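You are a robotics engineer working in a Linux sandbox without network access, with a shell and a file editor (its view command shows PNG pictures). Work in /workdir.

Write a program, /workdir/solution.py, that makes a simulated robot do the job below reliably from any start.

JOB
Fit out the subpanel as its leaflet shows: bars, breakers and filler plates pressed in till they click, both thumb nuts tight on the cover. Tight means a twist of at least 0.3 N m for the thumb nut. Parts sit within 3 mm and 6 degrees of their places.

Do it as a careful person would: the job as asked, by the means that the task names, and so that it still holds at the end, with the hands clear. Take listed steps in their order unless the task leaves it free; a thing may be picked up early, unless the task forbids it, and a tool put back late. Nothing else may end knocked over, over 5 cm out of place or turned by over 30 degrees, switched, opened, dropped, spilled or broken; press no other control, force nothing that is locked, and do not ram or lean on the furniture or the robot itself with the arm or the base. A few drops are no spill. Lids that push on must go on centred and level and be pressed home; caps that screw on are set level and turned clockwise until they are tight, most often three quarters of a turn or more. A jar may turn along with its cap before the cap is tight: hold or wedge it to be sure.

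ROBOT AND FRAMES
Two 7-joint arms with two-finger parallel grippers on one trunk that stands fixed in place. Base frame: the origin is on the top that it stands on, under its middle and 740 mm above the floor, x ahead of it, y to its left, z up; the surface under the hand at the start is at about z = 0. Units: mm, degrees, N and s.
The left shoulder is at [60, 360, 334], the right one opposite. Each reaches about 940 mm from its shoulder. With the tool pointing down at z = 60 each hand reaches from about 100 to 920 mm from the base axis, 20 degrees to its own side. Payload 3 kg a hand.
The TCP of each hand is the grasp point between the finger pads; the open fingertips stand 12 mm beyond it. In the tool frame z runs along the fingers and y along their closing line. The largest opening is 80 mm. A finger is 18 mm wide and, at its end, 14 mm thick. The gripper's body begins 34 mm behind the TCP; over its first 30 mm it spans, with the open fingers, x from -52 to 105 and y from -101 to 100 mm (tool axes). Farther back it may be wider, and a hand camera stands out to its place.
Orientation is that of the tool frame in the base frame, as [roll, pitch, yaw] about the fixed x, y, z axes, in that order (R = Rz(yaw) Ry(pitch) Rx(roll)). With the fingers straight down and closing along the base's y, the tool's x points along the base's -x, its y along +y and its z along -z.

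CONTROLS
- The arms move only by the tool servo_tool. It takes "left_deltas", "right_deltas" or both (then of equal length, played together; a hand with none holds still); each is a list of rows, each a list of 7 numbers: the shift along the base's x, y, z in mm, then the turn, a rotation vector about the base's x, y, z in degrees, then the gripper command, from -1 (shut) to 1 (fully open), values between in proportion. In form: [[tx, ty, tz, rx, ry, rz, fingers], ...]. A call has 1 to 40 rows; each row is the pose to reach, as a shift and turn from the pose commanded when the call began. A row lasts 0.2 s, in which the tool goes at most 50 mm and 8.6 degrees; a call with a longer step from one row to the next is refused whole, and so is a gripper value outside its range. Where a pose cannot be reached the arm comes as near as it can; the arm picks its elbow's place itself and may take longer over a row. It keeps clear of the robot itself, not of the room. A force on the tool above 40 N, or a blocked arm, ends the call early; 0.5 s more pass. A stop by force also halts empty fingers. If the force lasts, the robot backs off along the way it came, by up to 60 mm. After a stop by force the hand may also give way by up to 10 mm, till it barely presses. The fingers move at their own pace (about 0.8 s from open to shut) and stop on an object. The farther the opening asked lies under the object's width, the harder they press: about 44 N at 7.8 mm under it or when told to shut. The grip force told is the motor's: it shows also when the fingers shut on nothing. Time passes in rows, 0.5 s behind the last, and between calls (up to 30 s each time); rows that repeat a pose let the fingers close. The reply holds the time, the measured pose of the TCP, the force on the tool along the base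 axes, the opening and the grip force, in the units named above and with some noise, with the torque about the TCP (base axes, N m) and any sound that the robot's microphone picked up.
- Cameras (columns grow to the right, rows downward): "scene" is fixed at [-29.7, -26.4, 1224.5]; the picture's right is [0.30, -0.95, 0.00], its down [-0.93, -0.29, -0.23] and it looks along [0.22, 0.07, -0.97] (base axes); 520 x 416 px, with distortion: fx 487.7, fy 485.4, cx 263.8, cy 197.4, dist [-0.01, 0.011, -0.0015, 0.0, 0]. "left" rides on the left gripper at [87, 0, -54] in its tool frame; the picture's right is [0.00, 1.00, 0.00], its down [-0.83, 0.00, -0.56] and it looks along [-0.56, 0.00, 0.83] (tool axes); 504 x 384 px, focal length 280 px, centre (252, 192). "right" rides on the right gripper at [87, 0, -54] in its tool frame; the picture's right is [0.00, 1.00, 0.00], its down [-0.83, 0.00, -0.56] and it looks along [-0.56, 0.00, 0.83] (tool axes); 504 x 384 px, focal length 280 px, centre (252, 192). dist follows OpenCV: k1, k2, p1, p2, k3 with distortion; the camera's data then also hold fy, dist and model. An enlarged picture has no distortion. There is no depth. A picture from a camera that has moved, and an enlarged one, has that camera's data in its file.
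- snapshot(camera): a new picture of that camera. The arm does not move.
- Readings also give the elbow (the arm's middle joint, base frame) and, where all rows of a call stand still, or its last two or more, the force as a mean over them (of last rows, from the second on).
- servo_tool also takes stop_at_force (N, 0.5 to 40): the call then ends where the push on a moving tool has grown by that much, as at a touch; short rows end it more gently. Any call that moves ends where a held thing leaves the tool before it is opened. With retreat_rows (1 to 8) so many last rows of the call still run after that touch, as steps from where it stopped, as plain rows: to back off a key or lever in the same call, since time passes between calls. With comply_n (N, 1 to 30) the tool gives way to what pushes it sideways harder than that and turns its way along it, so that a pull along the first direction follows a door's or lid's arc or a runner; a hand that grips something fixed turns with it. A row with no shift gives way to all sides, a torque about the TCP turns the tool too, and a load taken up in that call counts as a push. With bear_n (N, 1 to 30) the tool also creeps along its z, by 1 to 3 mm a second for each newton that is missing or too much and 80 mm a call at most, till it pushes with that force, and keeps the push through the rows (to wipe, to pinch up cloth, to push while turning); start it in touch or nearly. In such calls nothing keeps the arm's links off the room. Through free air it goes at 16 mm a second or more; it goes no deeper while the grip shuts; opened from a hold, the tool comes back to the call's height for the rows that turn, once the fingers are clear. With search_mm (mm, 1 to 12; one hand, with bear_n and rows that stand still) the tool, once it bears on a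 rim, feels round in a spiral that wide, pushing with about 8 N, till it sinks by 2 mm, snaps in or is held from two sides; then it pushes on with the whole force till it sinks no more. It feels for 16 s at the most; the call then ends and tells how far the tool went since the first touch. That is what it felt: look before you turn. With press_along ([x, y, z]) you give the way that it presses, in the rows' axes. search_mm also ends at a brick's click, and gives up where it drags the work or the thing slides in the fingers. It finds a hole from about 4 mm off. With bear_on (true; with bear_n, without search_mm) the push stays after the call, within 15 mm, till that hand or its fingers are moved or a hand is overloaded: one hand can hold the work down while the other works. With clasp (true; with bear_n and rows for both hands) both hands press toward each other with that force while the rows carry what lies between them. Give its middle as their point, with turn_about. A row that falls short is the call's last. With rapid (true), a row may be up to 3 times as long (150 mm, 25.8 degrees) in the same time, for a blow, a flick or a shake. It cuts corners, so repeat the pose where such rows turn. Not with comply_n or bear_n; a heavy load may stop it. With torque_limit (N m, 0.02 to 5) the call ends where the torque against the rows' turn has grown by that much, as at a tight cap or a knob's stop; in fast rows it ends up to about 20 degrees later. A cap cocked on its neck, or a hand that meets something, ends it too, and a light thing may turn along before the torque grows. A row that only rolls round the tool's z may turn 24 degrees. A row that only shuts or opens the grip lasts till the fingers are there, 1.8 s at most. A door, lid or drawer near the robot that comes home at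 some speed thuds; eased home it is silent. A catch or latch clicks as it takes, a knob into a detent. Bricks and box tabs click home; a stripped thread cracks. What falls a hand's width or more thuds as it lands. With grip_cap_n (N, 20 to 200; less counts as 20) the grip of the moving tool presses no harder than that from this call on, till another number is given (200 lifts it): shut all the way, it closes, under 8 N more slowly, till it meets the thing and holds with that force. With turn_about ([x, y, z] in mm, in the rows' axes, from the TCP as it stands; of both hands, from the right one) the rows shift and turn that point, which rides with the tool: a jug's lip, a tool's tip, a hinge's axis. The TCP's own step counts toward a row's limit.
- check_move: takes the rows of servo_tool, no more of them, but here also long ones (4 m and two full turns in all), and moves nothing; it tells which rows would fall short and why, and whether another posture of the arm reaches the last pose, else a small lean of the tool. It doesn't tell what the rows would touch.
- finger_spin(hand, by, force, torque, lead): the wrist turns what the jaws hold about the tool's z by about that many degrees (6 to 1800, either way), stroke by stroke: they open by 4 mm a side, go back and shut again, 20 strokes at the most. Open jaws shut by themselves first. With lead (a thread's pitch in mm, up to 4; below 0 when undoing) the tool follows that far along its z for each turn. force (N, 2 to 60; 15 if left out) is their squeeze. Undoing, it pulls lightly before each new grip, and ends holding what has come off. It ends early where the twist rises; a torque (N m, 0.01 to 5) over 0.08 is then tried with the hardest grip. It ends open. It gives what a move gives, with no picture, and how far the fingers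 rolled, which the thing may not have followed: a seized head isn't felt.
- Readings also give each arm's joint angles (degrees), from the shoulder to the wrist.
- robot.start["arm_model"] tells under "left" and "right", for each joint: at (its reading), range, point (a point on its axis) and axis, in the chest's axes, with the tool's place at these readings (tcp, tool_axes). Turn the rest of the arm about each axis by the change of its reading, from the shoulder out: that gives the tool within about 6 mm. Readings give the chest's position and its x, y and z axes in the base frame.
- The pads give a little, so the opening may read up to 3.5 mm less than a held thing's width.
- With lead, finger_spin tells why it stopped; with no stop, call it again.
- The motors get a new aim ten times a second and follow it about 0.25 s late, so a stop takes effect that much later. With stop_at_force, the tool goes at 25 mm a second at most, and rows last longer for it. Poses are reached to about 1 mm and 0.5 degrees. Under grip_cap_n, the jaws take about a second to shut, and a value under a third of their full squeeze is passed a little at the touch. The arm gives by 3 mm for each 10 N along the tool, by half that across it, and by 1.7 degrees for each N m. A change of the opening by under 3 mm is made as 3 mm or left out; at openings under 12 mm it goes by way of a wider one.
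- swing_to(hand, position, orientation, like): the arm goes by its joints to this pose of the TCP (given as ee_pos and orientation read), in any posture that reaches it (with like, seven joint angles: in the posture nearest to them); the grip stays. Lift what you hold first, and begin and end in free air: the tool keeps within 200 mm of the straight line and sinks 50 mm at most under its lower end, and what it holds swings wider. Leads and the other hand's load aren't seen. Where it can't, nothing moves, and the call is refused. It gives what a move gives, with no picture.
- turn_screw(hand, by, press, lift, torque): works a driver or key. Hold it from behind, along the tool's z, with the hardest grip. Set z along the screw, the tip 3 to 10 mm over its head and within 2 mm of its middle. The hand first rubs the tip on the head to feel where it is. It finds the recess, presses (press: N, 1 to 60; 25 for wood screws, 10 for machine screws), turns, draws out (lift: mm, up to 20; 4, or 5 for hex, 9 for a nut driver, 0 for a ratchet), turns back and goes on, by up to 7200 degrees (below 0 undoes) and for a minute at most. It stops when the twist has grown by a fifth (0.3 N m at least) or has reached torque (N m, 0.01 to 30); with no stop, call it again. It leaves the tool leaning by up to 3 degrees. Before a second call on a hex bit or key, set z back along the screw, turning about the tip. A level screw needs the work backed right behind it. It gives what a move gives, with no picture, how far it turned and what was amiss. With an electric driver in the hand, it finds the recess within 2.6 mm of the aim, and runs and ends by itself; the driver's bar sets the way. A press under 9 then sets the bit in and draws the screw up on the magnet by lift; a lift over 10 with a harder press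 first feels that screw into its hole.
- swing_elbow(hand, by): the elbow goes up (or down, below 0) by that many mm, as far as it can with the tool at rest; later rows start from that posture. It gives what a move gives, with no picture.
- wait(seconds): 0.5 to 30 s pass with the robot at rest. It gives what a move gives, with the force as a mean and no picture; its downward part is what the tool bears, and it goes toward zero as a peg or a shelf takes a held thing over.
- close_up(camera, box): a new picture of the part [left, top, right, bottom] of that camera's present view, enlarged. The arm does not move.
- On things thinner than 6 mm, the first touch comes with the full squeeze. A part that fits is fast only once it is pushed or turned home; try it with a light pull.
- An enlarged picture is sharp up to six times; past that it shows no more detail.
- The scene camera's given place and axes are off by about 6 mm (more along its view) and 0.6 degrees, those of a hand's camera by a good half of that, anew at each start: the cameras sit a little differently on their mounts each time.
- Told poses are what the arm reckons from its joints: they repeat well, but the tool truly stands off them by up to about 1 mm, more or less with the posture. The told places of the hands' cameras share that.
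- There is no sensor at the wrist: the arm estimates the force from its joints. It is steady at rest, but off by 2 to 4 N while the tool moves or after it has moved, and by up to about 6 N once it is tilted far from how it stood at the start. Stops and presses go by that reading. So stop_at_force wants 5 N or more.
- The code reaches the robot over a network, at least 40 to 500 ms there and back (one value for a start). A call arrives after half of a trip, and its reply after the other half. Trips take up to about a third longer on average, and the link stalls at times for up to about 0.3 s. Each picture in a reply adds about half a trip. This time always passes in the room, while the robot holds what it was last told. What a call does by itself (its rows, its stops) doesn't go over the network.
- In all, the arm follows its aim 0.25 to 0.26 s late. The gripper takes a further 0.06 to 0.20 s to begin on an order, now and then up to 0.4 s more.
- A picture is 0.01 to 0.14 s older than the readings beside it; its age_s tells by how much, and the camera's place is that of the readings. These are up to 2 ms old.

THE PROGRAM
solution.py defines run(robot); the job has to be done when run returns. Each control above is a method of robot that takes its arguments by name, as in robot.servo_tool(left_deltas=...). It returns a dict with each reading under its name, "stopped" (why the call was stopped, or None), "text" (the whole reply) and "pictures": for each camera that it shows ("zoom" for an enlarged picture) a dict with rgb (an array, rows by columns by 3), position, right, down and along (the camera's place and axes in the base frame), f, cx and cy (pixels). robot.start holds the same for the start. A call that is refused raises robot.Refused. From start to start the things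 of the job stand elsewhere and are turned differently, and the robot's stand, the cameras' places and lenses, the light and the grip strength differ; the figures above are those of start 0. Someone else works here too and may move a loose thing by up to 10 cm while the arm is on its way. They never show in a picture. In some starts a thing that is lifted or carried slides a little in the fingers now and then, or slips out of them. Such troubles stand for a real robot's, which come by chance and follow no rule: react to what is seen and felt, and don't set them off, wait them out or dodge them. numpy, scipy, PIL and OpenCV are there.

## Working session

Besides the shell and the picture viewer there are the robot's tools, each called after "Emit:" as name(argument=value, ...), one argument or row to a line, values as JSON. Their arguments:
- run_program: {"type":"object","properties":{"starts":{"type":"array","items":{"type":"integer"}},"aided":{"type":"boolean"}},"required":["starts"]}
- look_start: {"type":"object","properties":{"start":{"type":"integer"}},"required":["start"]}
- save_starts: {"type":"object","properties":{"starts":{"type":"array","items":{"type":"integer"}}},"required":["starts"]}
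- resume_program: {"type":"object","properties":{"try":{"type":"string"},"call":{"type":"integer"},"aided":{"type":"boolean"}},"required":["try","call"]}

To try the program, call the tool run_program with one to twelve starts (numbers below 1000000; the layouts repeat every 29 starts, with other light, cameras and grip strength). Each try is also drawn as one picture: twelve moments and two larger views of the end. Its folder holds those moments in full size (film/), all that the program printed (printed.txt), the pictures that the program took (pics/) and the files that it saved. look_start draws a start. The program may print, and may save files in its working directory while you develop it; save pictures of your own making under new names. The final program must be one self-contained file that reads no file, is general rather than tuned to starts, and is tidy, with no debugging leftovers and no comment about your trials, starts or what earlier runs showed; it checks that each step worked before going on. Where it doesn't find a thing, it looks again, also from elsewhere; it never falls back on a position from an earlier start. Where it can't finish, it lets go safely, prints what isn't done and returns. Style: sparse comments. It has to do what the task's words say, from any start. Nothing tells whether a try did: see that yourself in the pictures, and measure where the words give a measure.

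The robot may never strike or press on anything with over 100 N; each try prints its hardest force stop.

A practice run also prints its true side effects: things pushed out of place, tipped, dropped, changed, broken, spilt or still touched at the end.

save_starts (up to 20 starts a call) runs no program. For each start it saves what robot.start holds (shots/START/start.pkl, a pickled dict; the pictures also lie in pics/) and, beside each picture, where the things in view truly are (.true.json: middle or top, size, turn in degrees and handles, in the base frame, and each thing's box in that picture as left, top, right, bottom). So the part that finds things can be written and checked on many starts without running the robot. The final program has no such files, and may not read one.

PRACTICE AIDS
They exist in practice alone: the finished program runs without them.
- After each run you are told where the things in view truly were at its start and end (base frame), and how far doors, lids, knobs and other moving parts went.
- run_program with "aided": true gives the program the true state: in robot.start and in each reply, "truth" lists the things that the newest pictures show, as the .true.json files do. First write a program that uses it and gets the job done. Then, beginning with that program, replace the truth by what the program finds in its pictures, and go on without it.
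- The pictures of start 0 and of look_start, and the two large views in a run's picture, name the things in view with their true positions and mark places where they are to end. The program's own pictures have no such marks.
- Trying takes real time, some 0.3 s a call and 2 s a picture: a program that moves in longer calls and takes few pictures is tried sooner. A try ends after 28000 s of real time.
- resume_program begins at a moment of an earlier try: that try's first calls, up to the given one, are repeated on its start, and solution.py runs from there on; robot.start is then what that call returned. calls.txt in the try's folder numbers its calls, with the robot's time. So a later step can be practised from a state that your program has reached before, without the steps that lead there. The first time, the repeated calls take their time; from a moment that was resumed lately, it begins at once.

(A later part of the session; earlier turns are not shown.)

```bash
cd /workdir && cat src/j_hands.py src/k_job.py
```

```text
# ---------------------------------------------------------------- handling parts

class Handler(Room):
    """Picks parts up, passes them from hand to hand, slides them and sets them down."""

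    def hover(self, arm, tool):
        joints, cost = approaches(arm, tool[None])
        if np.isinf(cost[0]):
            raise Setback(f"the {arm.hand} arm cannot reach there")
        pose = above(standoff(tool), HOVER)
        if max(apart(arm.pose, pose)) > 12 or arm.move(pose, 10, hold=1):
            arm.travel(pose, joints[0])

    @contextlib.contextmanager
    def working(self, arm, tool):
        """Brings the hand above a tool pose, and back up afterwards; a pose that fails is liked less from then on."""
        try:
            self.hover(arm, tool)
            with arm.dip():
                yield
        except Setback:
            arm.failed.append(tool)
            raise

    def confirm(self, arm, part):
        """Looks at a loose part again and notes its pose; forgets the part if it is gone."""
        view, before = arm.look(part.middle, 2 * part.shape.radius + 50), part.pose
        if part.kind == "cover":
            pose, share = fit(part, [view], self.others(part), reaches=(6, 4, 2.5, 1.5, 1))
            found = share > 0.4 and part.at(pose)
        else:
            found = locate(view, [part.name], part.middle, self.others(part), 30, part)
            if not found and agreement(view, part, self.others(part))[2] < 0.75:
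                return
        if not found:
            self.forget(part)
            raise Setback(f"the {part.name} is not where it was")
        part.pose, part.trust = nearest_twin(found, before), found.trust
        if max(apart(before, part.pose)) > 8:
            raise Setback(f"the {part.name} lies differently")

    def check_load(self, arm):
        if arm.load and arm.width < 4:
            part, arm.load = arm.held, None
            self.doubts.append(part)
            raise Setback(f"the {part.name} slipped out of the fingers")

    def gauge(self, arm):
        """Measures how the load sits in the fingers; tells whether it could."""
        self.check_load(arm)
        view = arm.look(arm.held.middle, 1.6 * arm.load.shape.radius + 30)
        tool = view.fingers.pose

        def trial(sink, pitch, x, slack=(20, 0.5, 20, 0.3, 20, 0.1)):
            part = arm.load.at(above(tool, -sink) @ shift(x) @ turn(Y, pitch) @ arm.load.pose)
            part.pose, part.trust = fit(part, [view], self.things, slack, (4, 3, 2, 1.2, 0.8), tool)
            return part

        def outline(part):
            return cv2.contourArea(cv2.convexHull(view.project(apply(part.pose, part.shape.corners)).astype(np.float32)))

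        def merit(part):
            step = between(inverse(arm.load.pose), inverse(part.pose) @ tool)
            doubt = np.sqrt(np.linalg.norm(step / (1, 1, 1, 2, 2, 2))) / 25 + max(0, 1 - outline(part) / outline(arm.held)) / 3
            return part.trust + agreement(view, part, self.things)[0] / 2 - doubt

        best = trial(0, 0, 0, (1, 0.5, 0.3, 0.3, 0.1, 0.1))
        if best.trust < 0.75:
            slides = (*itertools.product((0, 7), (0, -10, 10, -20, 20), (0,)), (0, 0, -5), (0, 0, 5), (-7, 0, 0))
            best = max([best] + [trial(*slide) for slide in slides], key=merit)
        if best.trust > 0.55:
            arm.load.pose = inverse(tool) @ best.pose
        arm.grasp = Grasp(inverse(arm.load.pose), arm.grasp.width, sure=best.trust > 0.55)
        return arm.grasp.sure

    def seize(self, arm, part, grasp):
        """Shuts the jaws and makes the part the arm's load, if it is then felt between them."""
        opening = arm.opening
        arm.grip(0)
        if grasp.width - 6 < arm.width < grasp.width + 4:
            arm.load, arm.grasp, arm.tries = part.at(inverse(grasp.pose)), grasp, 0
        else:
            arm.grip(opening)
        return bool(arm.load)

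    def release(self, arm, spare=14):
        part, arm.load = arm.held, None
        arm.grip(arm.width + spare)
        return part

    def pick(self, hold, part):
        arm, grasp = hold.arm, hold.grasp
        with self.working(arm, hold.pose @ grasp.pose):
            arm.grip(80)
            self.confirm(arm, part)
            tool = squared(part) @ grasp.pose
            arm.grip(grasp.opening(16))
            stopped = arm.feel(above(standoff(tool), 60)) or arm.feel(standoff(tool), 4, hold=1)
            if not stopped and max(apart(arm.pose, tool)) > 0.5:
                arm.feel(tool, 2)
            self.things.remove(part)
            if stopped or not self.seize(arm, part, grasp.square or grasp):
                self.doubts.append(part)
                raise Setback(f"the {part.name} was missed")
            if grasp.width > arm.grasp.width + 8:
                self.doubts.append(self.release(arm))
        if arm.load:
            self.gauge(arm)

    def drag(self, part, press, path):
        arm = press.arm
        with self.working(arm, press.pose @ press.grasp.pose):
            arm.grip(80)
            self.confirm(arm, part)
            tool = squared(part) @ press.grasp.pose
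            arm.grip(press.grasp.width)
            if arm.feel(above(tool, 8)) or not arm.feel(above(tool, -6), 1.5, 7):
                self.doubts.append(part)
                raise Setback(f"the {part.name} was missed")
            arm.feel(above(arm.pose, -3), 1, 20)
            for pose in path:
                if arm.move(above(pose @ press.grasp.pose, arm.pose[2, 3] - tool[2, 3]), 6):
                    break
            part.pose = above(arm.pose, tool[2, 3] - arm.pose[2, 3]) @ inverse(tool) @ part.pose
        arm.grip(80)
        self.confirm(arm, part)

    def free_spots(self, part):
        """Places on the bench in front of both arms, those with the most room for the part first."""
        grid = np.array(list(itertools.product(range(240, 581, 20), range(-340, 401, 20), [12.0])))
        grid = grid[np.min([np.linalg.norm(grid[:, :2] - arm.chain.points[0, :2], axis=1) for arm in self.arms], 0) > 300]
        grid = grid[np.abs(grid[:, 1] - self.panel.middle[1]) > 220]
        room = np.min([thing.distance(grid) for thing in self.others(BENCH)], 0)
        merit = np.minimum(room, max(110, part.shape.radius)) - np.linalg.norm(grid[:, :2] - (420, -120), axis=1) / 12
        found = []
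        for spot in grid[np.argsort(-merit)][:400]:
            if all(np.linalg.norm(spot - other) > 70 for other in found):
                found.append(spot)
        return found

    def hand_over(self, giver, grasp):
        taker = giver.other
        for offer, wait in itertools.islice(meetings(giver, grasp, (380, self.panel.middle[1] - 300)), 4):
            with contextlib.suppress(Setback):
                giver.travel(*offer)
                taker.travel(*wait, alone=False)
                break
            self.check_load(giver)
        else:
            raise Setback("the hands cannot meet")
        self.gauge(giver)
        taker.grip(80)
        part = giver.held
        view = taker.look(part.middle, 2 * part.shape.radius + 20)
        around = [Thing("hand", giver.pose, gripper(round(giver.width))), *self.things]
        pose, share = fit(part, [view], around, (3, 3, 0.1, 0.05, 0.05, 0.3), (5, 4, 2.5, 1.5, 1), part.pose @ grasp.pose)
        tool = (pose if share > 0.4 else part.pose) @ grasp.pose
        if elbow_room(giver.grasp, grasp) < 2:
            raise Setback(f"the {part.name} has slid in the fingers")
        taker.grip(grasp.opening(20))
        stopped = taker.feel(tool @ shift(z=-40)) or taker.feel(tool, 3)
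        if stopped or not self.seize(taker, part, grasp):
            taker.move(tool @ shift(z=-70), 10)
            raise Setback(f"the {part.name} was not passed over")
        self.release(giver)
        giver.move(giver.pose @ shift(z=-70), 12)
        self.gauge(taker)

    def set_down(self, arm, pose):
        with self.working(arm, pose @ inverse(arm.load.pose)):
            self.gauge(arm)
            arm.feel(above(pose @ inverse(arm.load.pose), 16), hold=1)
            sure = self.gauge(arm)
            arm.feel(above(pose @ inverse(arm.load.pose), -1.5), 1.5, 7)
            if sure and arm.held.pose[2, 3] > pose[2, 3] + 11:
                raise Setback("something lies where the part was to go")
            arm.ease()
            part = self.release(arm).at(pose)
            self.things.append(part)
            arm.move(standoff(arm.pose), 5)
        arm.grip(80)
        self.confirm(arm, part)


# ---------------------------------------------------------------- the job

# The leaflet's steps: each part, and where it goes in the subpanel's frame.
STEPS = [("white bar", (-HOLDER_X, HOLDER_Y, HOLDER_Z)),
         ("green bar", (HOLDER_X, HOLDER_Y, HOLDER_Z)),
         ("main breaker", (SLOTS[:2].mean(), ROW_Y, PLATE_Z)),
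         *[(f"{colour} breaker", (x, ROW_Y, PLATE_Z)) for colour, x in zip(("red", "blue", "blue", "yellow", "red", "blue"), SLOTS[2:])],
         ("cover", (0, 0, RIM_Z + 1)),
         *[("thumb nut", (x, STUD_Y, RIM_Z + 4)) for x in (-STUD_X, STUD_X)],
         *[("filler plate", (x, ROW_Y, RIM_Z - 3.5)) for x in SLOTS[8:]]]
LEAD_IN = {"bar": 14, "breaker": 17, "cover": 28, "nut": 22, "plate": 12}
PRESS_SPOTS = {"bar": (0, 24), "breaker": (24, 58), "plate": (0, 22)}  # opening of the fingertips, and height on the part
TIGHT, STROKE = 0.35, 170.0


class Fitter(Handler):
    """Works through the leaflet."""

    def __init__(self, robot):
        super().__init__(robot, [name for name, _ in STEPS])
        self.faults, self.latched = [], []

    def puts(self, part, place, choices):
        """The ways in which an arm can put the part in its place with one of these grasps."""
        seats = twins(part.at(self.panel.pose @ shift(*place)))
        return holds(self.arms, [(seat, grasp) for grasp in choices if can_seat(part, grasp) for seat in seats], self.things, 6, 0.2)

    def sight_panel(self, arm, place):
        """The subpanel's pose as this arm sees it from where it stands."""
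        view = arm.look(apply(self.panel.pose, place), 200)
        pose, share = fit(self.panel, [view], self.others(self.panel) + [arm.held], (3, 3, 0.3, 0.02, 0.02, 0.3),
                          (4, 3, 2, 1.2, 0.8), self.panel.pose @ shift(*place))
        return pose if share > 0.45 else self.panel.pose

    def aim(self, arm, target):
        """The tool pose that brings the load to the target, as it now sits in the fingers."""
        self.gauge(arm)
        if not can_seat(arm.load, arm.grasp):
            raise Setback(f"the {arm.load.name} has slid in the fingers")
        return target @ inverse(arm.load.pose)

    def press_home(self, arm, tool):
        snaps = self.sounds["snap"]
        arm.feel(above(tool, -3), 1, 7)
        if arm.pose[2, 3] > tool[2, 3] + 4:
            arm.bear(20, search_mm=3)
        if self.sounds["snap"] == snaps and arm.pose[2, 3] < tool[2, 3] + 4:
            arm.bear(30)
        arm.ease()
        if self.sounds["snap"] == snaps or arm.pose[2, 3] > tool[2, 3] + 8:
            raise Setback(f"the {arm.load.name} did not click")

    def lay_on(self, arm, tool):
        arm.feel(above(tool, -3), 1, 7)
        if arm.pose[2, 3] > tool[2, 3] + 4:
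            arm.bear(12, search_mm=4)
        arm.ease()
        if arm.pose[2, 3] > tool[2, 3] + 4:
            raise Setback("the cover did not go over the studs")
        arm.feel(shift(*1.5 * self.panel.pose[:3, 0]) @ arm.pose, 0.5, 6)  # its play goes to the side of the filler plates
        arm.ease()

    def screw_on(self, arm, tool):
        stud = (tool @ arm.load.pose)[:2, 3]
        arm.feel(above(tool, 5), 0.5, 6)
        arm.bear(10, search_mm=3)
        arm.twist(90, 16, bear_n=6, turn_about=(arm.held.middle - arm.pose[:3, 3]).tolist())
        arm.ease()
        self.gauge(arm)
        if arm.held.pose[2, 3] > STUD_TOP - 5:
            raise Setback("the thumb nut did not go onto its stud")
        nut = self.release(arm, 9)
        spare = arm.chain.high[6] - 20 - arm.joints[6] - STROKE
        start = turn(Z, np.clip(-spare, 90, STROKE) + between(DOWN, arm.pose)[5]) @ DOWN
        start[:3, 3] = *(stud + nut.middle[:2]) / 2, RIM_Z + 25.5  # the fingertips pass over the breakers
        for _ in range(2):
            arm.move(start, hold=1)
        tight = 0
        for _ in range(25):
            arm.grip(0)
            if arm.width < 20:
                self.doubts.append(nut)
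                raise Setback("the thumb nut came off its stud")
            stopped = arm.twist(STROKE, torque_limit=TIGHT)
            arm.grip(35)
            tight = tight + 1 if "torque" in (stopped or "") else 0
            if tight == 3:
                return
            arm.twist(-between(arm.pose, start)[5], hold=1)
        self.faults.append("a thumb nut was not felt to get tight")

    def seat(self, put, place):
        arm, part, kind = put.arm, put.arm.load, put.arm.load.kind
        with self.working(arm, put.pose @ inverse(arm.load.pose)):
            self.aim(arm, put.pose)
            panel = self.sight_panel(arm, place)
            target = panel @ inverse(self.panel.pose) @ put.pose
            aside = shift(*3 * panel[:3, 0] * (kind in ("breaker", "plate")))
            for height in (75, LEAD_IN[kind] + 5):
                arm.feel(above(aside @ target @ inverse(arm.load.pose), height), hold=1)
            tool = self.aim(arm, target)
            arm.feel(above(tool, LEAD_IN[kind]), 2, 15, hold=2)
            if arm.pose[2, 3] > tool[2, 3] + LEAD_IN[kind] + 8:
                raise Setback(f"something is in the way of the {arm.load.name}")
            {"cover": self.lay_on, "nut": self.screw_on}.get(kind, self.press_home)(arm, tool)
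            if arm.load:
                self.release(arm, 8)
            self.panel.shape = self.panel.shape.joined(part.shape, place)
            self.wanted[part.name] -= 1
            if kind in PRESS_SPOTS:
                self.latched.append(part.at(target))

    def next_moves(self, name, arm, grasp, puts):
        """How many more grasps the part needs before it goes in, and the next one, unless the part is first set down."""
        for put in puts:
            if put.arm is arm and put.grasp is grasp:
                return 0, put
        if stands_it_up(name, grasp):
            return 1, None
        if name.endswith("breaker"):
            return 2, None
        upright = Thing(name, np.eye(4))
        stands = [Hold(2, arm.other, take, upright.pose) for take in grasps(name) if can_seat(upright, take)]
        for (moves, takes), least in itertools.product(((1.6, puts), (2.6, stands)), (12, 7, 3)):
            for take in takes:
                if take.arm is not arm and elbow_room(grasp, take.grasp) > least:
                    return moves - least / 20, take
        return 3, None

    def best_pick(self, part, puts):
        found = picks(self.arms, part, grasps(part.name) + top_grasps(part, SKEWS), self.others(part), 2.5)
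        for pick in found if puts else ():
            moves, put = self.next_moves(part.name, pick.arm, pick.grasp.square or pick.grasp, puts)
            pick.cost += 5 * moves + (put or puts[0]).cost
        return min(found, key=COST, default=None)

    def restage(self, arm, puts):
        """Sets the load down so that the next grasp is as good as can be."""
        part, upright, spots = arm.load, stands_it_up(arm.load.name, arm.grasp), self.free_spots(arm.load)
        rests = [rest for rest, _ in RESTS.get(part.kind, [(np.eye(4), 1)]) if np.abs(rest).max(0).min() > 0.97]
        as_held, found = DOWN @ part.pose, []
        for rest in [*rests, as_held]:
            if found and (upright or rest is as_held):
                break
            poses = [squared(part.at(settled(part.shape, twin @ shift(*-part.shape.middle)))) for twin in twins(part.at(rest))[:2]]
            if rest is as_held:
                poses = [max(above(rest, 14), settled(part.shape, rest), key=lambda pose: pose[2, 3])]
            poses = np.array([shift(*spot[:2]) @ turn(Z, yaw) @ pose for spot in spots for yaw in range(0, 360, 30) for pose in poses])
            poses = poses[gaps(poses, part.shape, self.others(BENCH)) > 12][:120]
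            for drop in holds([arm], [(pose, arm.grasp) for pose in poses], self.things, 14, -1)[:10 if upright else 5]:
                pick = self.best_pick(part.at(drop.pose), puts)
                drop.cost += (pick.cost if pick else 50) + apart(arm.held.pose, drop.pose)[1] / 200
                found.append(drop)
        if not found:
            raise Setback(f"no place to set the {part.name} down")
        self.set_down(arm, min(found, key=COST).pose)

    def fetch(self, name, puts):
        """Picks up a part of this name, or else slides one to where it can be picked up, or else clears its neighbour away."""
        parts = self.named(name)
        choices = [(pick, part) for part in parts if (pick := self.best_pick(part, puts))]
        if choices:
            return self.pick(*min(choices, key=lambda choice: choice[0].cost))
        for part in parts:
            if way := best_drag(self.arms, part, self.others(part)):
                return self.drag(part, *way)
        for other in sorted(self.named(*KEY_PAINTS), key=lambda other: parts[0].distance(other.middle)):
            if parts[0].distance(other.middle) < 200 and (pick := self.best_pick(other, [])):
                return self.pick(pick, other)
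        raise Setback(f"no way to get hold of the {name}")

    def advance(self, name, place):
        """Makes the next move toward putting a part in its place."""
        arm = next((arm for arm in self.arms if arm.load), None)
        if arm:
            self.check_load(arm)
            if arm.load.name != name:
                return self.restage(arm, [])
        puts = self.puts(Thing(name, np.eye(4)), place, grasps(name) + ([arm.grasp] if arm else []))
        if not arm:
            self.account(name)
            return self.fetch(name, puts)
        moves, put = self.next_moves(name, arm, arm.grasp, puts)
        arm.tries += 1
        if not put or arm.tries > 2:
            self.restage(arm, puts)
        elif moves:
            self.hand_over(arm, put.grasp)
        else:
            self.seat(put, place)

    def press_again(self, part):
        opening, height = PRESS_SPOTS[part.kind]
        ways = [(part.pose, Grasp(shift(z=height + 12) @ turn(Z, yaw) @ DOWN, opening)) for yaw in (0, 180)]
        for press in holds(self.arms, ways, self.things, 0, -3)[:1]:
            arm, tool = press.arm, press.pose @ press.grasp.pose
            with contextlib.suppress(Setback), self.working(arm, tool):
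                arm.grip(opening)
                if not arm.feel(above(tool, 16), hold=2) and arm.feel(above(tool, -5), 1, 7):
                    arm.bear(30)
                    arm.ease()

    def unlatched(self):
        return len(self.latched) - self.sounds["snap"] + self.sounds["pop"]

    def secure(self, place):
        """Presses the fitted parts, the nearest first, till as many latches have snapped again as were heard to pop open."""
        spot = apply(self.panel.pose, place)
        parts = sorted((part for part in self.latched if part.kind != "bar" or self.wanted["cover"]), key=lambda part: part.distance(spot))
        for part in parts[:3] + parts * 2:
            if self.unlatched() > 0:
                self.press_again(part)
        if self.unlatched() > 0:
            self.faults.append("a part was heard to pop loose and did not click in again")
        self.sounds["snap"] += self.unlatched()

    def put_in(self, name, place):
        count, trouble = self.wanted[name], "it took too many moves"
        for arm in self.arms:
            arm.failed, arm.refused = [], []
        self.searches = 0
        for _ in range(30):
            try:
                self.advance(name, place)
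            except Setback as setback:
                trouble = setback
            if self.wanted[name] < count:
                return self.secure(place)
        raise Setback(trouble)

    def stand_back(self):
        for arm in self.arms * 4:
            with contextlib.suppress(Setback):
                self.check_load(arm)
                if arm.load:
                    self.restage(arm, [])
        for arm in self.arms:
            if arm.load:
                with contextlib.suppress(Setback), arm.dip():
                    arm.feel(above(arm.pose, -arm.pose[2, 3]), force=7)
                    self.things.append(self.release(arm))
        for arm in self.arms * 2:
            with contextlib.suppress(Setback):
                arm.park()


def run(robot):
    fitter, steps = Fitter(robot), list(STEPS)
    try:
        fitter.get_bearings()
        while steps:
            fitter.put_in(*steps[0])
            steps.pop(0)
    except Setback as setback:
        fitter.faults.append(f"{setback}, so these are not fitted: {', '.join(name for name, _ in steps)}")
    fitter.stand_back()
    print(f"Not done: {'; '.join(fitter.faults)}." if fitter.faults else "The subpanel is fitted out.")
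```

```bash
cd /workdir && cat src/g_arm.py; sed -n 1,210p src/c_shapes.py
```

```text
# ---------------------------------------------------------------- one arm

GUARD, FOOT_GUARD, WRIST_GUARDS = 18.0, 22.0, (138, 138, 240)  # the robot refuses to bring its own links any nearer to each other
SWING_FOLD = 159.0  # it swings to no tighter elbow than this, though it servos there
PARKS = np.array([[-55.0, -15, 0, 125, 0, 70, 0], [0, -35, 0, 90, 0, 100, 0]])


class Setback(Exception):
    """A step did not go as planned."""


class Refusal(Setback):
    """The robot declined a call."""


def unfolded(joints):
    return joints + np.maximum(0, joints[..., 3:4] - SWING_FOLD) * (0, 0, 0, -1, 0, 1, 0)


class Arm:
    """An arm with its hand and camera; `load` is the thing held, with its pose in the tool frame."""

    def __init__(self, robot, hand, readings, things, sounds):
        self.robot, self.hand, self.readings, self.things, self.sounds = robot, hand, readings, things, sounds
        self.chain, self.eye = Chain(robot.start, hand), Eye()
        self.opening, self.load, self.grasp, self.other = 80.0, None, None, None
        self.goal, self.refused, self.failed, self.tries = self.joints, [], [], 0

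    def reading(self, name):
        return np.array(self.readings[f"{self.hand}_{name}"], float)

    @property
    def pose(self):
        pose = shift(*self.reading("ee_pos"))
        pose[:3, :3] = Rotation.from_euler("xyz", self.reading("orientation"), degrees=True).as_matrix()
        return pose

    @property
    def joints(self):
        return self.reading("joint angles")

    @property
    def width(self):
        return float(self.reading("width"))

    @property
    def held(self):
        return self.load.at(self.pose @ self.load.pose)

    def call(self, control, **arguments):
        try:
            reply = getattr(self.robot, control)(**arguments)
        except self.robot.Refused as refusal:
            raise Refusal(f"{control} was refused: {refusal}") from refusal
        self.readings.update(reply)
        self.sounds.update(re.findall(r"\w+", " ".join(re.findall("heard:(.*)", reply["text"]))))
        if "would meet" in reply["text"]:
            self.refused.append(self.goal)
        if "left the tool" in (reply["stopped"] or ""):
            self.readings.update(self.robot.wait(seconds=1.5))
        return reply

    def room(self, joints, others=PARKS, working=False):
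        """Clearance of each posture from the things, the arm itself and the other arm in the best of its given postures.

        A working hand may come near the things, so only the links are then kept from them."""
        tools, balls = self.chain.body(joints)
        carried = [Thing("hand", np.eye(4), gripper(round(self.width)))] + ([self.load] if self.load and not working else [])

        def from_balls(middles, radii):
            local = (middles - tools[:, None, :3, 3]) @ tools[:, :3, :3]
            return [(thing.distance(local) - radii).min(1) for thing in carried]

        def from_things(things):
            return [] if working else [gaps(tools @ thing.pose, thing.shape, things) for thing in carried]

        def from_other(posture):
            (tool,), (theirs,) = self.other.chain.body(posture)
            hand, load = Thing("hand", tool, gripper(round(self.other.width))), self.other.load
            shoulder = theirs[:2].mean(0) + np.outer((-160, 160, 0), unit(theirs[1] - theirs[0]))
            return np.min([(np.linalg.norm(balls[:, :, None] - theirs, axis=3) - Chain.RADII[:, None] - Chain.RADII).min((1, 2)) - GUARD,
                           (np.linalg.norm(balls[:, -1:] - shoulder, axis=2) - WRIST_GUARDS).min(1),
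                           (hand.distance(balls) - Chain.RADII).min(1), *from_balls(theirs, Chain.RADII),
                           *from_things([hand, load.at(tool @ load.pose)] if load else [hand])], 0)

        least = [np.max([from_other(posture) for posture in np.atleast_2d(others)], 0),
                 *from_balls(balls[:, :9], Chain.RADII[:9]), *from_things([*self.things, CLUTTER]),
                 gaps(tools, carried[0].shape, FEET, 70) - FOOT_GUARD]
        for thing in self.things:
            if thing.shape.radius > 100:
                first = 5 if thing.name == "arm base" else 0
                least.append((thing.distance(balls[:, first:]) - Chain.RADII[first:]).min(1) - GUARD * (thing.name == "mast"))
        return np.min(least, 0)

    def postures(self, targets, margin=10.0):
        """The easiest clear posture for each target, and its cost (infinite where there is none)."""
        targets = np.asarray(targets)
        seeds = self.chain.seeds(targets)
        best, cost = seeds[0].copy(), np.full(len(targets), np.inf)
        for group, ease in ((seeds[:3], 1.0), (seeds[3:], 0.2)):
            wanted = np.flatnonzero(np.isinf(cost))
            if len(wanted):
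                joints, strain = self.chain.solve(np.tile(targets[wanted], (len(group), 1, 1)), group[:, wanted].reshape(-1, 7), ease=ease)
                for posture, matters in ((joints, True), (unfolded(joints), joints[:, 3] > SWING_FOLD)):
                    some = np.flatnonzero(np.isfinite(strain) & matters)
                    if len(some):
                        strain[some[self.room(posture[some]) < margin]] = np.inf
                for posture in self.refused:
                    strain[np.abs(joints - posture)[:, :6].max(1) < 6] += 40
                strain = (strain + 0.5 * (joints[:, 3] > SWING_FOLD)).reshape(len(group), -1)
                best[wanted], cost[wanted] = joints[strain.argmin(0) * len(wanted) + np.arange(len(wanted))], strain.min(0)
        return best, cost

    def swing(self, joints, pose=None, splits=3):
        """Goes to a posture; a move that the robot refuses is halved, and at last left to the servo."""
        pose = self.chain.forward(joints)[0][0] if pose is None else pose
        orientation = Rotation.from_matrix(pose[:3, :3]).as_euler("xyz", degrees=True)
        try:
            reply = self.call("swing_to", hand=self.hand, position=pose[:3, 3].tolist(), orientation=orientation.tolist(), like=joints.tolist())
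        except Refusal:
            if splits:
                self.swing((self.joints + joints) / 2, None, splits - 1)
                self.swing(joints, pose, splits - 1)
            elif self.move(pose, 15):
                raise
            return
        if reply["stopped"] or apart(self.pose, pose)[0] > 15:
            raise Setback(f"the {self.hand} arm did not get through: {reply['stopped']}")

    def route(self, goal):
        """Postures that lead to the goal with straight moves of the joints, clear of everything."""
        ends = np.array([self.joints, goal])
        tools = self.chain.forward(ends)[0]
        wanted = np.minimum(25, self.room(ends, self.other.joints) - 3)

        def leg(a, b):
            return np.linspace(a, b, int(np.abs(b - a).max() / 1.5) + 2)

        def clear(joints):
            grown = wanted + np.maximum(0, np.abs(joints[:, None] - ends).max(2) - 10) / 2
            return self.room(joints, self.other.joints) > np.minimum(25, grown.min(1))

        if clear(leg(*ends)).all():
            return self.stages(leg(*ends))
        raised = [self.chain.solve(shift(z=rise) @ tools @ shift(z=-back), ends, 20, 0)[0] for rise, back in ((70, 0), (0, 120), (150, 60))]
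        tucked = np.array([[end[0], -25, 0, 115, 0, 85, end[6]] for end in ends])
        stops = np.concatenate([*raised, tucked, [pair.mean(0) for pair in (*raised, tucked)]])
        stops = np.concatenate([stops, *[stops + CHANCE.normal(0, spread, stops.shape) for spread in (8, 15, 25, 40)]])
        stops = np.clip(stops, self.chain.low + 10, self.chain.high - 15)
        stops = np.concatenate([ends, stops[clear(stops)]])
        places = self.chain.forward(stops)[0][:, :3, 3] / (3 if self.load else 20)
        costs, sound = np.abs(stops[:, None] - stops).max(2) + np.linalg.norm(places[:, None] - places, axis=2) + 30, set()
        for _ in range(250):
            onward, way = dijkstra(costs, indices=1, return_predecessors=True)[1], [0]
            while onward[way[-1]] >= 0:
                way.append(onward[way[-1]])
            if way == [0]:
                break
            for a, b in zip(way, way[1:]):
                if (a, b) not in sound and not clear(leg(stops[a], stops[b])).all():
                    costs[a, b] = costs[b, a] = np.inf
                    break
                sound.add((a, b))
            else:
                return [stop for a, b in zip(way, way[1:]) for stop in self.stages(leg(stops[a], stops[b]))]
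        raise Setback(f"no clear way for the {self.hand} arm")

    def stages(self, leg):
        """Halves a leg till the tool neither strays nor sinks much on any piece."""
        places = self.chain.forward(leg)[0][:, :3, 3]
        stray = np.linalg.norm(places - np.linspace(places[0], places[-1], len(leg)), axis=1).max()
        if stray < 150 and places[:, 2].min() > places[[0, -1], 2].min() - 30:
            return [leg[-1]]
        return self.stages(leg[:len(leg) // 2 + 1]) + self.stages(leg[len(leg) // 2:])

    def travel(self, pose, joints, alone=True):
        if alone:
            park = max(PARKS, key=lambda park: min(self.room(joints, park)[0], 35) - np.abs(park - self.other.joints).max() / 20)
            try:
                self.other.park(park)
            except Setback:
                self.park()
                self.other.park(park)
        if self.joints[3] > SWING_FOLD + 2:
            self.move(self.chain.forward(unfolded(self.joints))[0][0], 12)
        self.goal = joints
        *stops, last = self.route(unfolded(joints))
        for stop in stops:
            self.swing(stop)
        folded = joints[3] > SWING_FOLD
        self.swing(last, None if folded else pose)
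        if folded and self.move(pose, 12):
            raise Setback(f"the {self.hand} arm cannot fold so far")
        self.call("wait", seconds=0.5)

    def park(self, posture=PARKS[0]):
        if np.abs(self.joints - posture).max() > 10:
            self.travel(None, posture, alone=False)

    def move(self, target, pace=30.0, hold=0, **options):
        """Goes straight to the target at `pace` mm a row; gives why it did not get there, if it did not."""
        step = between(self.pose, target)
        count = min(40 - hold, int(max(np.linalg.norm(step[:3]) / pace, np.linalg.norm(step[3:]) / min(8.0, pace / 2))) + 1)
        rows = [[*(step * min(1.0, k / count)).tolist(), self.opening / 40 - 1] for k in range(1, count + hold + 1)]
        stopped = self.call("servo_tool", **{f"{self.hand}_deltas": rows}, **options)["stopped"]
        return stopped or ("fell short" if max(apart(self.pose, target)) > 3 else None)

    def feel(self, target, pace=5.0, force=10.0, hold=0):
        """Goes slowly to the target, or till the tool touches something."""
        return self.move(target, pace, hold, stop_at_force=force)

    def twist(self, degrees, pace=30.0, **options):
        """Turns the tool clockwise on the spot."""
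        return self.move(stepped(self.pose, np.r_[0, 0, 0, -degrees * Z]), pace, **options)

    def bear(self, force, **options):
        self.move(self.pose, hold=12, bear_n=force, press_along=[0, 0, -1], **options)

    @contextlib.contextmanager
    def dip(self):
        """However the work inside ends, the hand then rises to where it was."""
        height = self.pose[2, 3]
        try:
            yield
        finally:
            for _ in range(3):
                if self.pose[2, 3] < height - 4:
                    self.move(above(self.pose, height - self.pose[2, 3]), 12, hold=1)

    def ease(self):
        """Gives way till the tool barely presses."""
        for _ in range(3):
            force = self.reading("wrist_force")
            if np.linalg.norm(force) > 7:
                self.move(shift(*force * (0.2, 0.2, 0.3)) @ self.pose, 5)

    def grip(self, opening):
        self.opening = float(np.clip(opening, 0, 80))
        self.move(self.pose, hold=1)

    def look(self, point=None, size=170.0):
        """A picture of all in sight, or an enlarged one that spans `size` mm round a point."""
        if point is None:
            return View(self.call("snapshot", camera=self.hand)["pictures"][self.hand], self.eye, self.width)
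        lens = self.robot.start["pictures"][self.hand]
        full = np.array(lens["rgb"].shape[1::-1], float)
        local = apply(inverse(self.pose @ Eye.MOUNT @ self.eye.error), point)
        half = full / 2 * np.clip(lens["f"] * size / max(local[2], 1) / full[1], 1 / 6, 1)
        middle = np.clip((lens["cx"], lens["cy"]) + lens["f"] * local[:2] / max(local[2], 1), half, full - half)
        reply = self.call("close_up", camera=self.hand, box=np.r_[middle - half, middle + half].tolist())
        return View(reply["pictures"]["zoom"], self.eye, self.width)

    def face(self, point, distance, yaws=range(0, 360, 45), leans=(6, 20, 34)):
        """Brings the camera to look down at the point, from the handiest of these directions."""
        ways = list(itertools.product(yaws, leans))
        poses = np.array([turn(Z, yaw) @ turn(Y, 34 - lean) @ DOWN for yaw, lean in ways])
        poses[:, :3, 3] = point - (poses @ Eye.MOUNT @ shift(z=distance))[:, :3, 3]
        joints, cost = self.postures(poses, 25)
        cost += np.abs(joints - self.joints).max(1) / 100 + np.array(ways)[:, 1] / 30
        if np.isinf(cost.min()):
            raise Setback(f"the {self.hand} camera cannot get a view")
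        self.travel(poses[cost.argmin()], joints[cost.argmin()])


# ---------------------------------------------------------------- shapes

TABLE, BLACK, WHITE, RED, BLUE, YELLOW, GREEN, BRASS, COPPER, GREY, WOOD, METAL, ANY = range(13)


class Shape:
    """Painted blocks (paint, x span, y span, z span); an axis as a fifth entry makes a cylinder of one."""

    def __init__(self, *blocks):
        self.blocks, self.paints = blocks, np.array([block[0] for block in blocks])
        spans = np.array([block[1:4] for block in blocks], float)
        self.middles, self.halves = spans.mean(2), np.abs(spans[..., 1] - spans[..., 0]) / 2
        self.round = np.array([[len(block) > 4 and axis != block[4] for axis in range(3)] for block in blocks])
        self.low, self.high = spans.min((0, 2)), spans.max((0, 2))
        self.middle, self.radius = (self.low + self.high) / 2, np.linalg.norm(self.high - self.low) / 2
        self.corners = np.array(list(itertools.product(*zip(self.low, self.high))))
        self.solids = [values[self.halves.min(1) > 0.3] for values in (self.middles, self.halves, self.round)]

    def joined(self, other, place):
        return Shape(*self.blocks, *[(block[0], *np.add(block[1:4], np.reshape(place, (3, 1))), *block[4:]) for block in other.blocks])

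    def cast(self, origin, rays):
        """Distance along each ray to the first block, and that block's paint."""
        start = (origin - self.middles).T[..., None]
        rays = rays.T + 1e-9
        mid, half = -start / rays[:, None], self.halves.T[..., None] / np.abs(rays[:, None])
        near, far = (mid - half).max(0), (mid + half).min(0)
        curved = self.round.any(1)
        if curved.any():
            point = ((origin - self.middles) * self.round)[curved]
            square = self.round[curved] @ rays ** 2
            centre = -point @ rays / square
            gap = (point ** 2).sum(1) - (self.halves * self.round)[curved].max(1) ** 2
            spread = centre ** 2 - gap[:, None] / square
            spread = np.where(spread > 0, np.sqrt(np.abs(spread)), -1)
            near[curved], far[curved] = np.maximum(near[curved], centre - spread), np.minimum(far[curved], centre + spread)
        near[(near > far) | (near < 0)] = np.inf
        return near.min(0), self.paints[near.argmin(0)]

    def distance(self, points):
        """Signed distance of points from the surface."""
        best = np.full(points.shape[:-1], np.inf)
        for middle, half, curved in zip(*self.solids):
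            gap = np.abs(points - middle) - half
            if curved.any():
                radial = np.linalg.norm((points - middle)[..., curved], axis=-1) - half[curved][0]
                gap = np.stack([radial, gap[..., ~curved][..., 0]], -1)
            best = np.minimum(best, np.linalg.norm(np.maximum(gap, 0), axis=-1) + np.minimum(gap.max(-1), 0))
        return best

    def edges(self):
        """Points along all edges, with the edges' directions."""
        points, ways = [], []
        spacing = np.clip(self.radius / 30, 1.2, 3.0)
        for middle, half, curved in zip(self.middles, self.halves, self.round):
            sides = [(-1, 1) if size > 0.3 else (0,) for size in half]
            if curved.any():
                angles = np.linspace(0, 2 * np.pi, int(2 * np.pi * half[curved][0] / spacing) + 8, endpoint=False)
                (a, b), axis = np.eye(3)[curved], np.argmin(curved)
                ring = np.outer(np.cos(angles), a) + np.outer(np.sin(angles), b)
                for side in sides[axis]:
                    points.append(middle + half * (ring + side * np.eye(3)[axis]))
                    ways.append(np.cross(np.eye(3)[axis], ring))
                for along in np.linspace(-1, 1, int(2 * half[axis] / spacing) + 1)[1:-1]:
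                    points.append(middle + half * (ring[::4] + along * np.eye(3)[axis]))
                    ways.append(np.tile(np.eye(3)[axis], (len(points[-1]), 1)))
                continue
            for axis in np.flatnonzero(half > 1.6):
                along = np.linspace(-1, 1, int(2 * half[axis] / spacing) + 3)[1:-1]
                for corner in itertools.product(*[(0,) if k == axis else sides[k] for k in range(3)]):
                    points.append(middle + half * (corner + np.outer(along, np.eye(3)[axis])))
                    ways.append(np.tile(np.eye(3)[axis], (len(along), 1)))
        points, ways = np.concatenate(points), np.concatenate(ways)
        outside = self.distance(points) > -0.2
        return points[outside], ways[outside]

    def skin(self):
        """Points spread over the surface, with their normals and paints."""
        found, spacing = [], np.cbrt(np.prod(self.high - self.low)) / 7
        for normal in (X, Y, Z, -X, -Y, -Z):
            ticks = [[0] if way else np.linspace(low, high, 2 * round((high - low) / spacing) + 1)[1::2]
                     for low, high, way in zip(self.low, self.high, normal)]
            origin = self.middle + 1e4 * normal
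            rays = unit(np.array(list(itertools.product(*ticks))) - origin)
            found += [(origin + depth * ray, normal, paint) for ray, depth, paint in zip(rays, *self.cast(origin, rays)) if depth < np.inf]
        return [np.array(values) for values in zip(*found)]


def span(half, middle=0.0):
    return middle - half, middle + half


PITCH, ROW_Y, PLATE_Z, RIM_Z = 25.4, 28.0, 15.0, 61.0
HOLDER_X, HOLDER_Y, HOLDER_Z = 66.0, -52.0, 29.0
STUD_X, STUD_Y, STUD_TOP = 151.0, -20.0, 81.0
SLOTS, SCREWS = (np.arange(10) - 4.5) * PITCH, range(-40, 41, 10)


def breaker(paint, poles=1):
    half = poles * PITCH / 2 - 0.2
    return Shape((BLACK, span(half), span(38), (0, 44)),
                 (paint, span(half), span(23), (44, 58)),
                 (BLACK, span(half - 6.3), (-8.5, -1), (58, 69)),
                 (WHITE, span(0.1, half), (-29.5, 17.5), (15.6, 38)))


def bar(paint, screws):
    return Shape((paint, span(50), span(8), (0, 10)),
                 (METAL, span(48), span(5.5), (10, 21.5)),
                 *[(screws, span(3, x), span(3), (21.5, 24), 2) for x in SCREWS],
                 *[(BLACK, span(2.3, x), span(0.1, y), span(2.3, 15.8), 1) for x in SCREWS for y in (-5.5, 5.5)])


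def panel():
    blocks = [(GREY, span(168), span(88), (0, 3)), (BLACK, span(131), span(44.2, ROW_Y), (3, PLATE_Z))]
    blocks += [(paint, span(1.1, x), span(7, 48.5), z) for x in SLOTS for paint, z in ((BLACK, (PLATE_Z, 27)), (COPPER, span(0.1, 27)))]
    for side, paint in ((-1, WHITE), (1, GREEN)):
        x = side * HOLDER_X
        blocks += [(GREY, span(1, side * 169), span(90), (0, RIM_Z)), (GREY, span(168), span(1, side * 89), (0, RIM_Z)),
                   (BLACK, span(131), span(2.7, ROW_Y + side * 41.5), (PLATE_Z, 23)),
                   (BLACK, span(50, x), span(10, HOLDER_Y), (3, HOLDER_Z)),
                   (paint, span(25, x), span(6, HOLDER_Y), span(0.1, HOLDER_Z)),
                   (GREY, (side * 141, side * 168), span(12, STUD_Y), (RIM_Z - 2, RIM_Z)),
                   (GREY, span(3, side * STUD_X), span(3, STUD_Y), (RIM_Z, STUD_TOP), 2)]
    return Shape(*blocks)


def finger_blocks(opening, margin=0.0):
    inner = opening / 2 - margin
    steps = [(9, 0, 14, -6, 12), (9.5, 7, 19, -14, -6), (10, 11, 24, -22, -14), (10.5, 11, 27, -36, -22)]
    return [(ANY, span(half + margin), (side * (inner + near), side * (inner + far + 2 * margin)), (back, front + margin))
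            for half, near, far, back, front in steps for side in (-1, 1)]


SHAPES = {
    "white bar": bar(WHITE, METAL),
    "green bar": bar(GREEN, GREEN),
    "main breaker": breaker(WHITE, 2),
    "red breaker": breaker(RED),
    "blue breaker": breaker(BLUE),
    "yellow breaker": breaker(YELLOW),
    "filler plate": Shape((BLACK, span(11), span(23.3), (0, 7.5)),
                          (BLACK, span(12.4), span(28), (7.5, 10)),
                          (BLACK, span(5), span(14), (10, 22))),
    "thumb nut": Shape((BRASS, span(13.2), span(13.2), (6, 18), 2), (BRASS, span(8), span(8), (0, 6), 2),
                       *[(BLACK, span(3.2), span(3.2), span(0.1, z), 2) for z in (0, 18)]),
    "cover": Shape((GREY, span(170), (-90, ROW_Y - 24.3), (0, 3)), (GREY, span(170), (ROW_Y + 24.3, 90), (0, 3)),
                   *[(GREY, (side * 128.4, side * 170), span(24.3, ROW_Y), (0, 3)) for side in (-1, 1)],
                   *[(ANY, span(3.6, side * STUD_X), span(3.6, STUD_Y), span(0.1, 3), 2) for side in (-1, 1)],
                   (BLACK, span(35), span(7, -21), (3, 25)),
                   (WHITE, span(45, -85), span(14, -64), span(0.1, 3)),
                   (YELLOW, span(45, 85), span(14, -64), span(0.1, 3))),
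    "panel": panel(),
    "rest": Shape((WOOD, span(10), span(110), (0, 18)), *[(WOOD, span(85), span(10, y), (0, 18)) for y in (-120, 120)]),
    "leaflet": Shape((WHITE, span(210), (0, 300), (-3, 0)), (ANY, span(208), (0, 300), (-170, -3))),
}


@dataclass(eq=False)
class Thing:
    name: str
    pose: np.ndarray
    shape: Shape = None
    trust: float = 1.0

    def __post_init__(self):
        self.shape = self.shape or SHAPES[self.name]

    @property
    def kind(self):
        return self.name.split()[-1]

    @property
    def middle(self):
        return apply(self.pose, self.shape.middle)

    def distance(self, points):
        return self.shape.distance(apply(inverse(self.pose), points))

    def at(self, pose):
        return Thing(self.name, pose, self.shape)


BENCH = Thing("bench", np.eye(4), Shape((TABLE, (-100, 900), span(1000), (-40, 0))))
CLUTTER = BENCH.at(shift(z=65))
STANDS = [Thing("back of the bench", np.eye(4), Shape((ANY, (820, 1100), span(1000), (0, 200)), (ANY, (780, 1100), span(1000), (200, 300)))),
          Thing("mast", np.eye(4), Shape((ANY, span(57), span(57), (0, 70), 2), (ANY, (-130, 76), span(36), (60, 105)),
                                         (ANY, (-150, 25), span(25), (105, 900)))),
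          *[Thing("arm base", shift(60, y, 0), Shape((ANY, span(76), span(76), (0, 400), 2),
                                                     (ANY, (-155, 0), span(96), (0, 22)),
                                                     (ANY, (-140, 0), span(76), (0, 140)))) for y in (360, -360)]]
FEET = [Thing("foot of an arm", shift(60, y, 0), Shape((ANY, span(76), span(76), (0, 150), 2), (ANY, (-140, 0), span(76), (0, 140))))
        for y in (360, -360)]


def cast(things, origin, rays):
    """Distance, paint and index of the first thing along each ray."""
    depth, paint, which = np.full(len(rays), np.inf), np.full(len(rays), ANY), np.full(len(rays), -1)
    for index, thing in enumerate(things):
        towards = thing.middle - origin
        near = np.flatnonzero(towards @ towards - np.maximum(rays @ towards, 0) ** 2 < thing.shape.radius ** 2)
        if len(near):
            distance, colour = thing.shape.cast(apply(inverse(thing.pose), origin), rays[near] @ thing.pose[:3, :3])
            first = distance < depth[near]
            depth[near[first]], paint[near[first]], which[near[first]] = distance[first], colour[first], index
    return depth, paint, which
```

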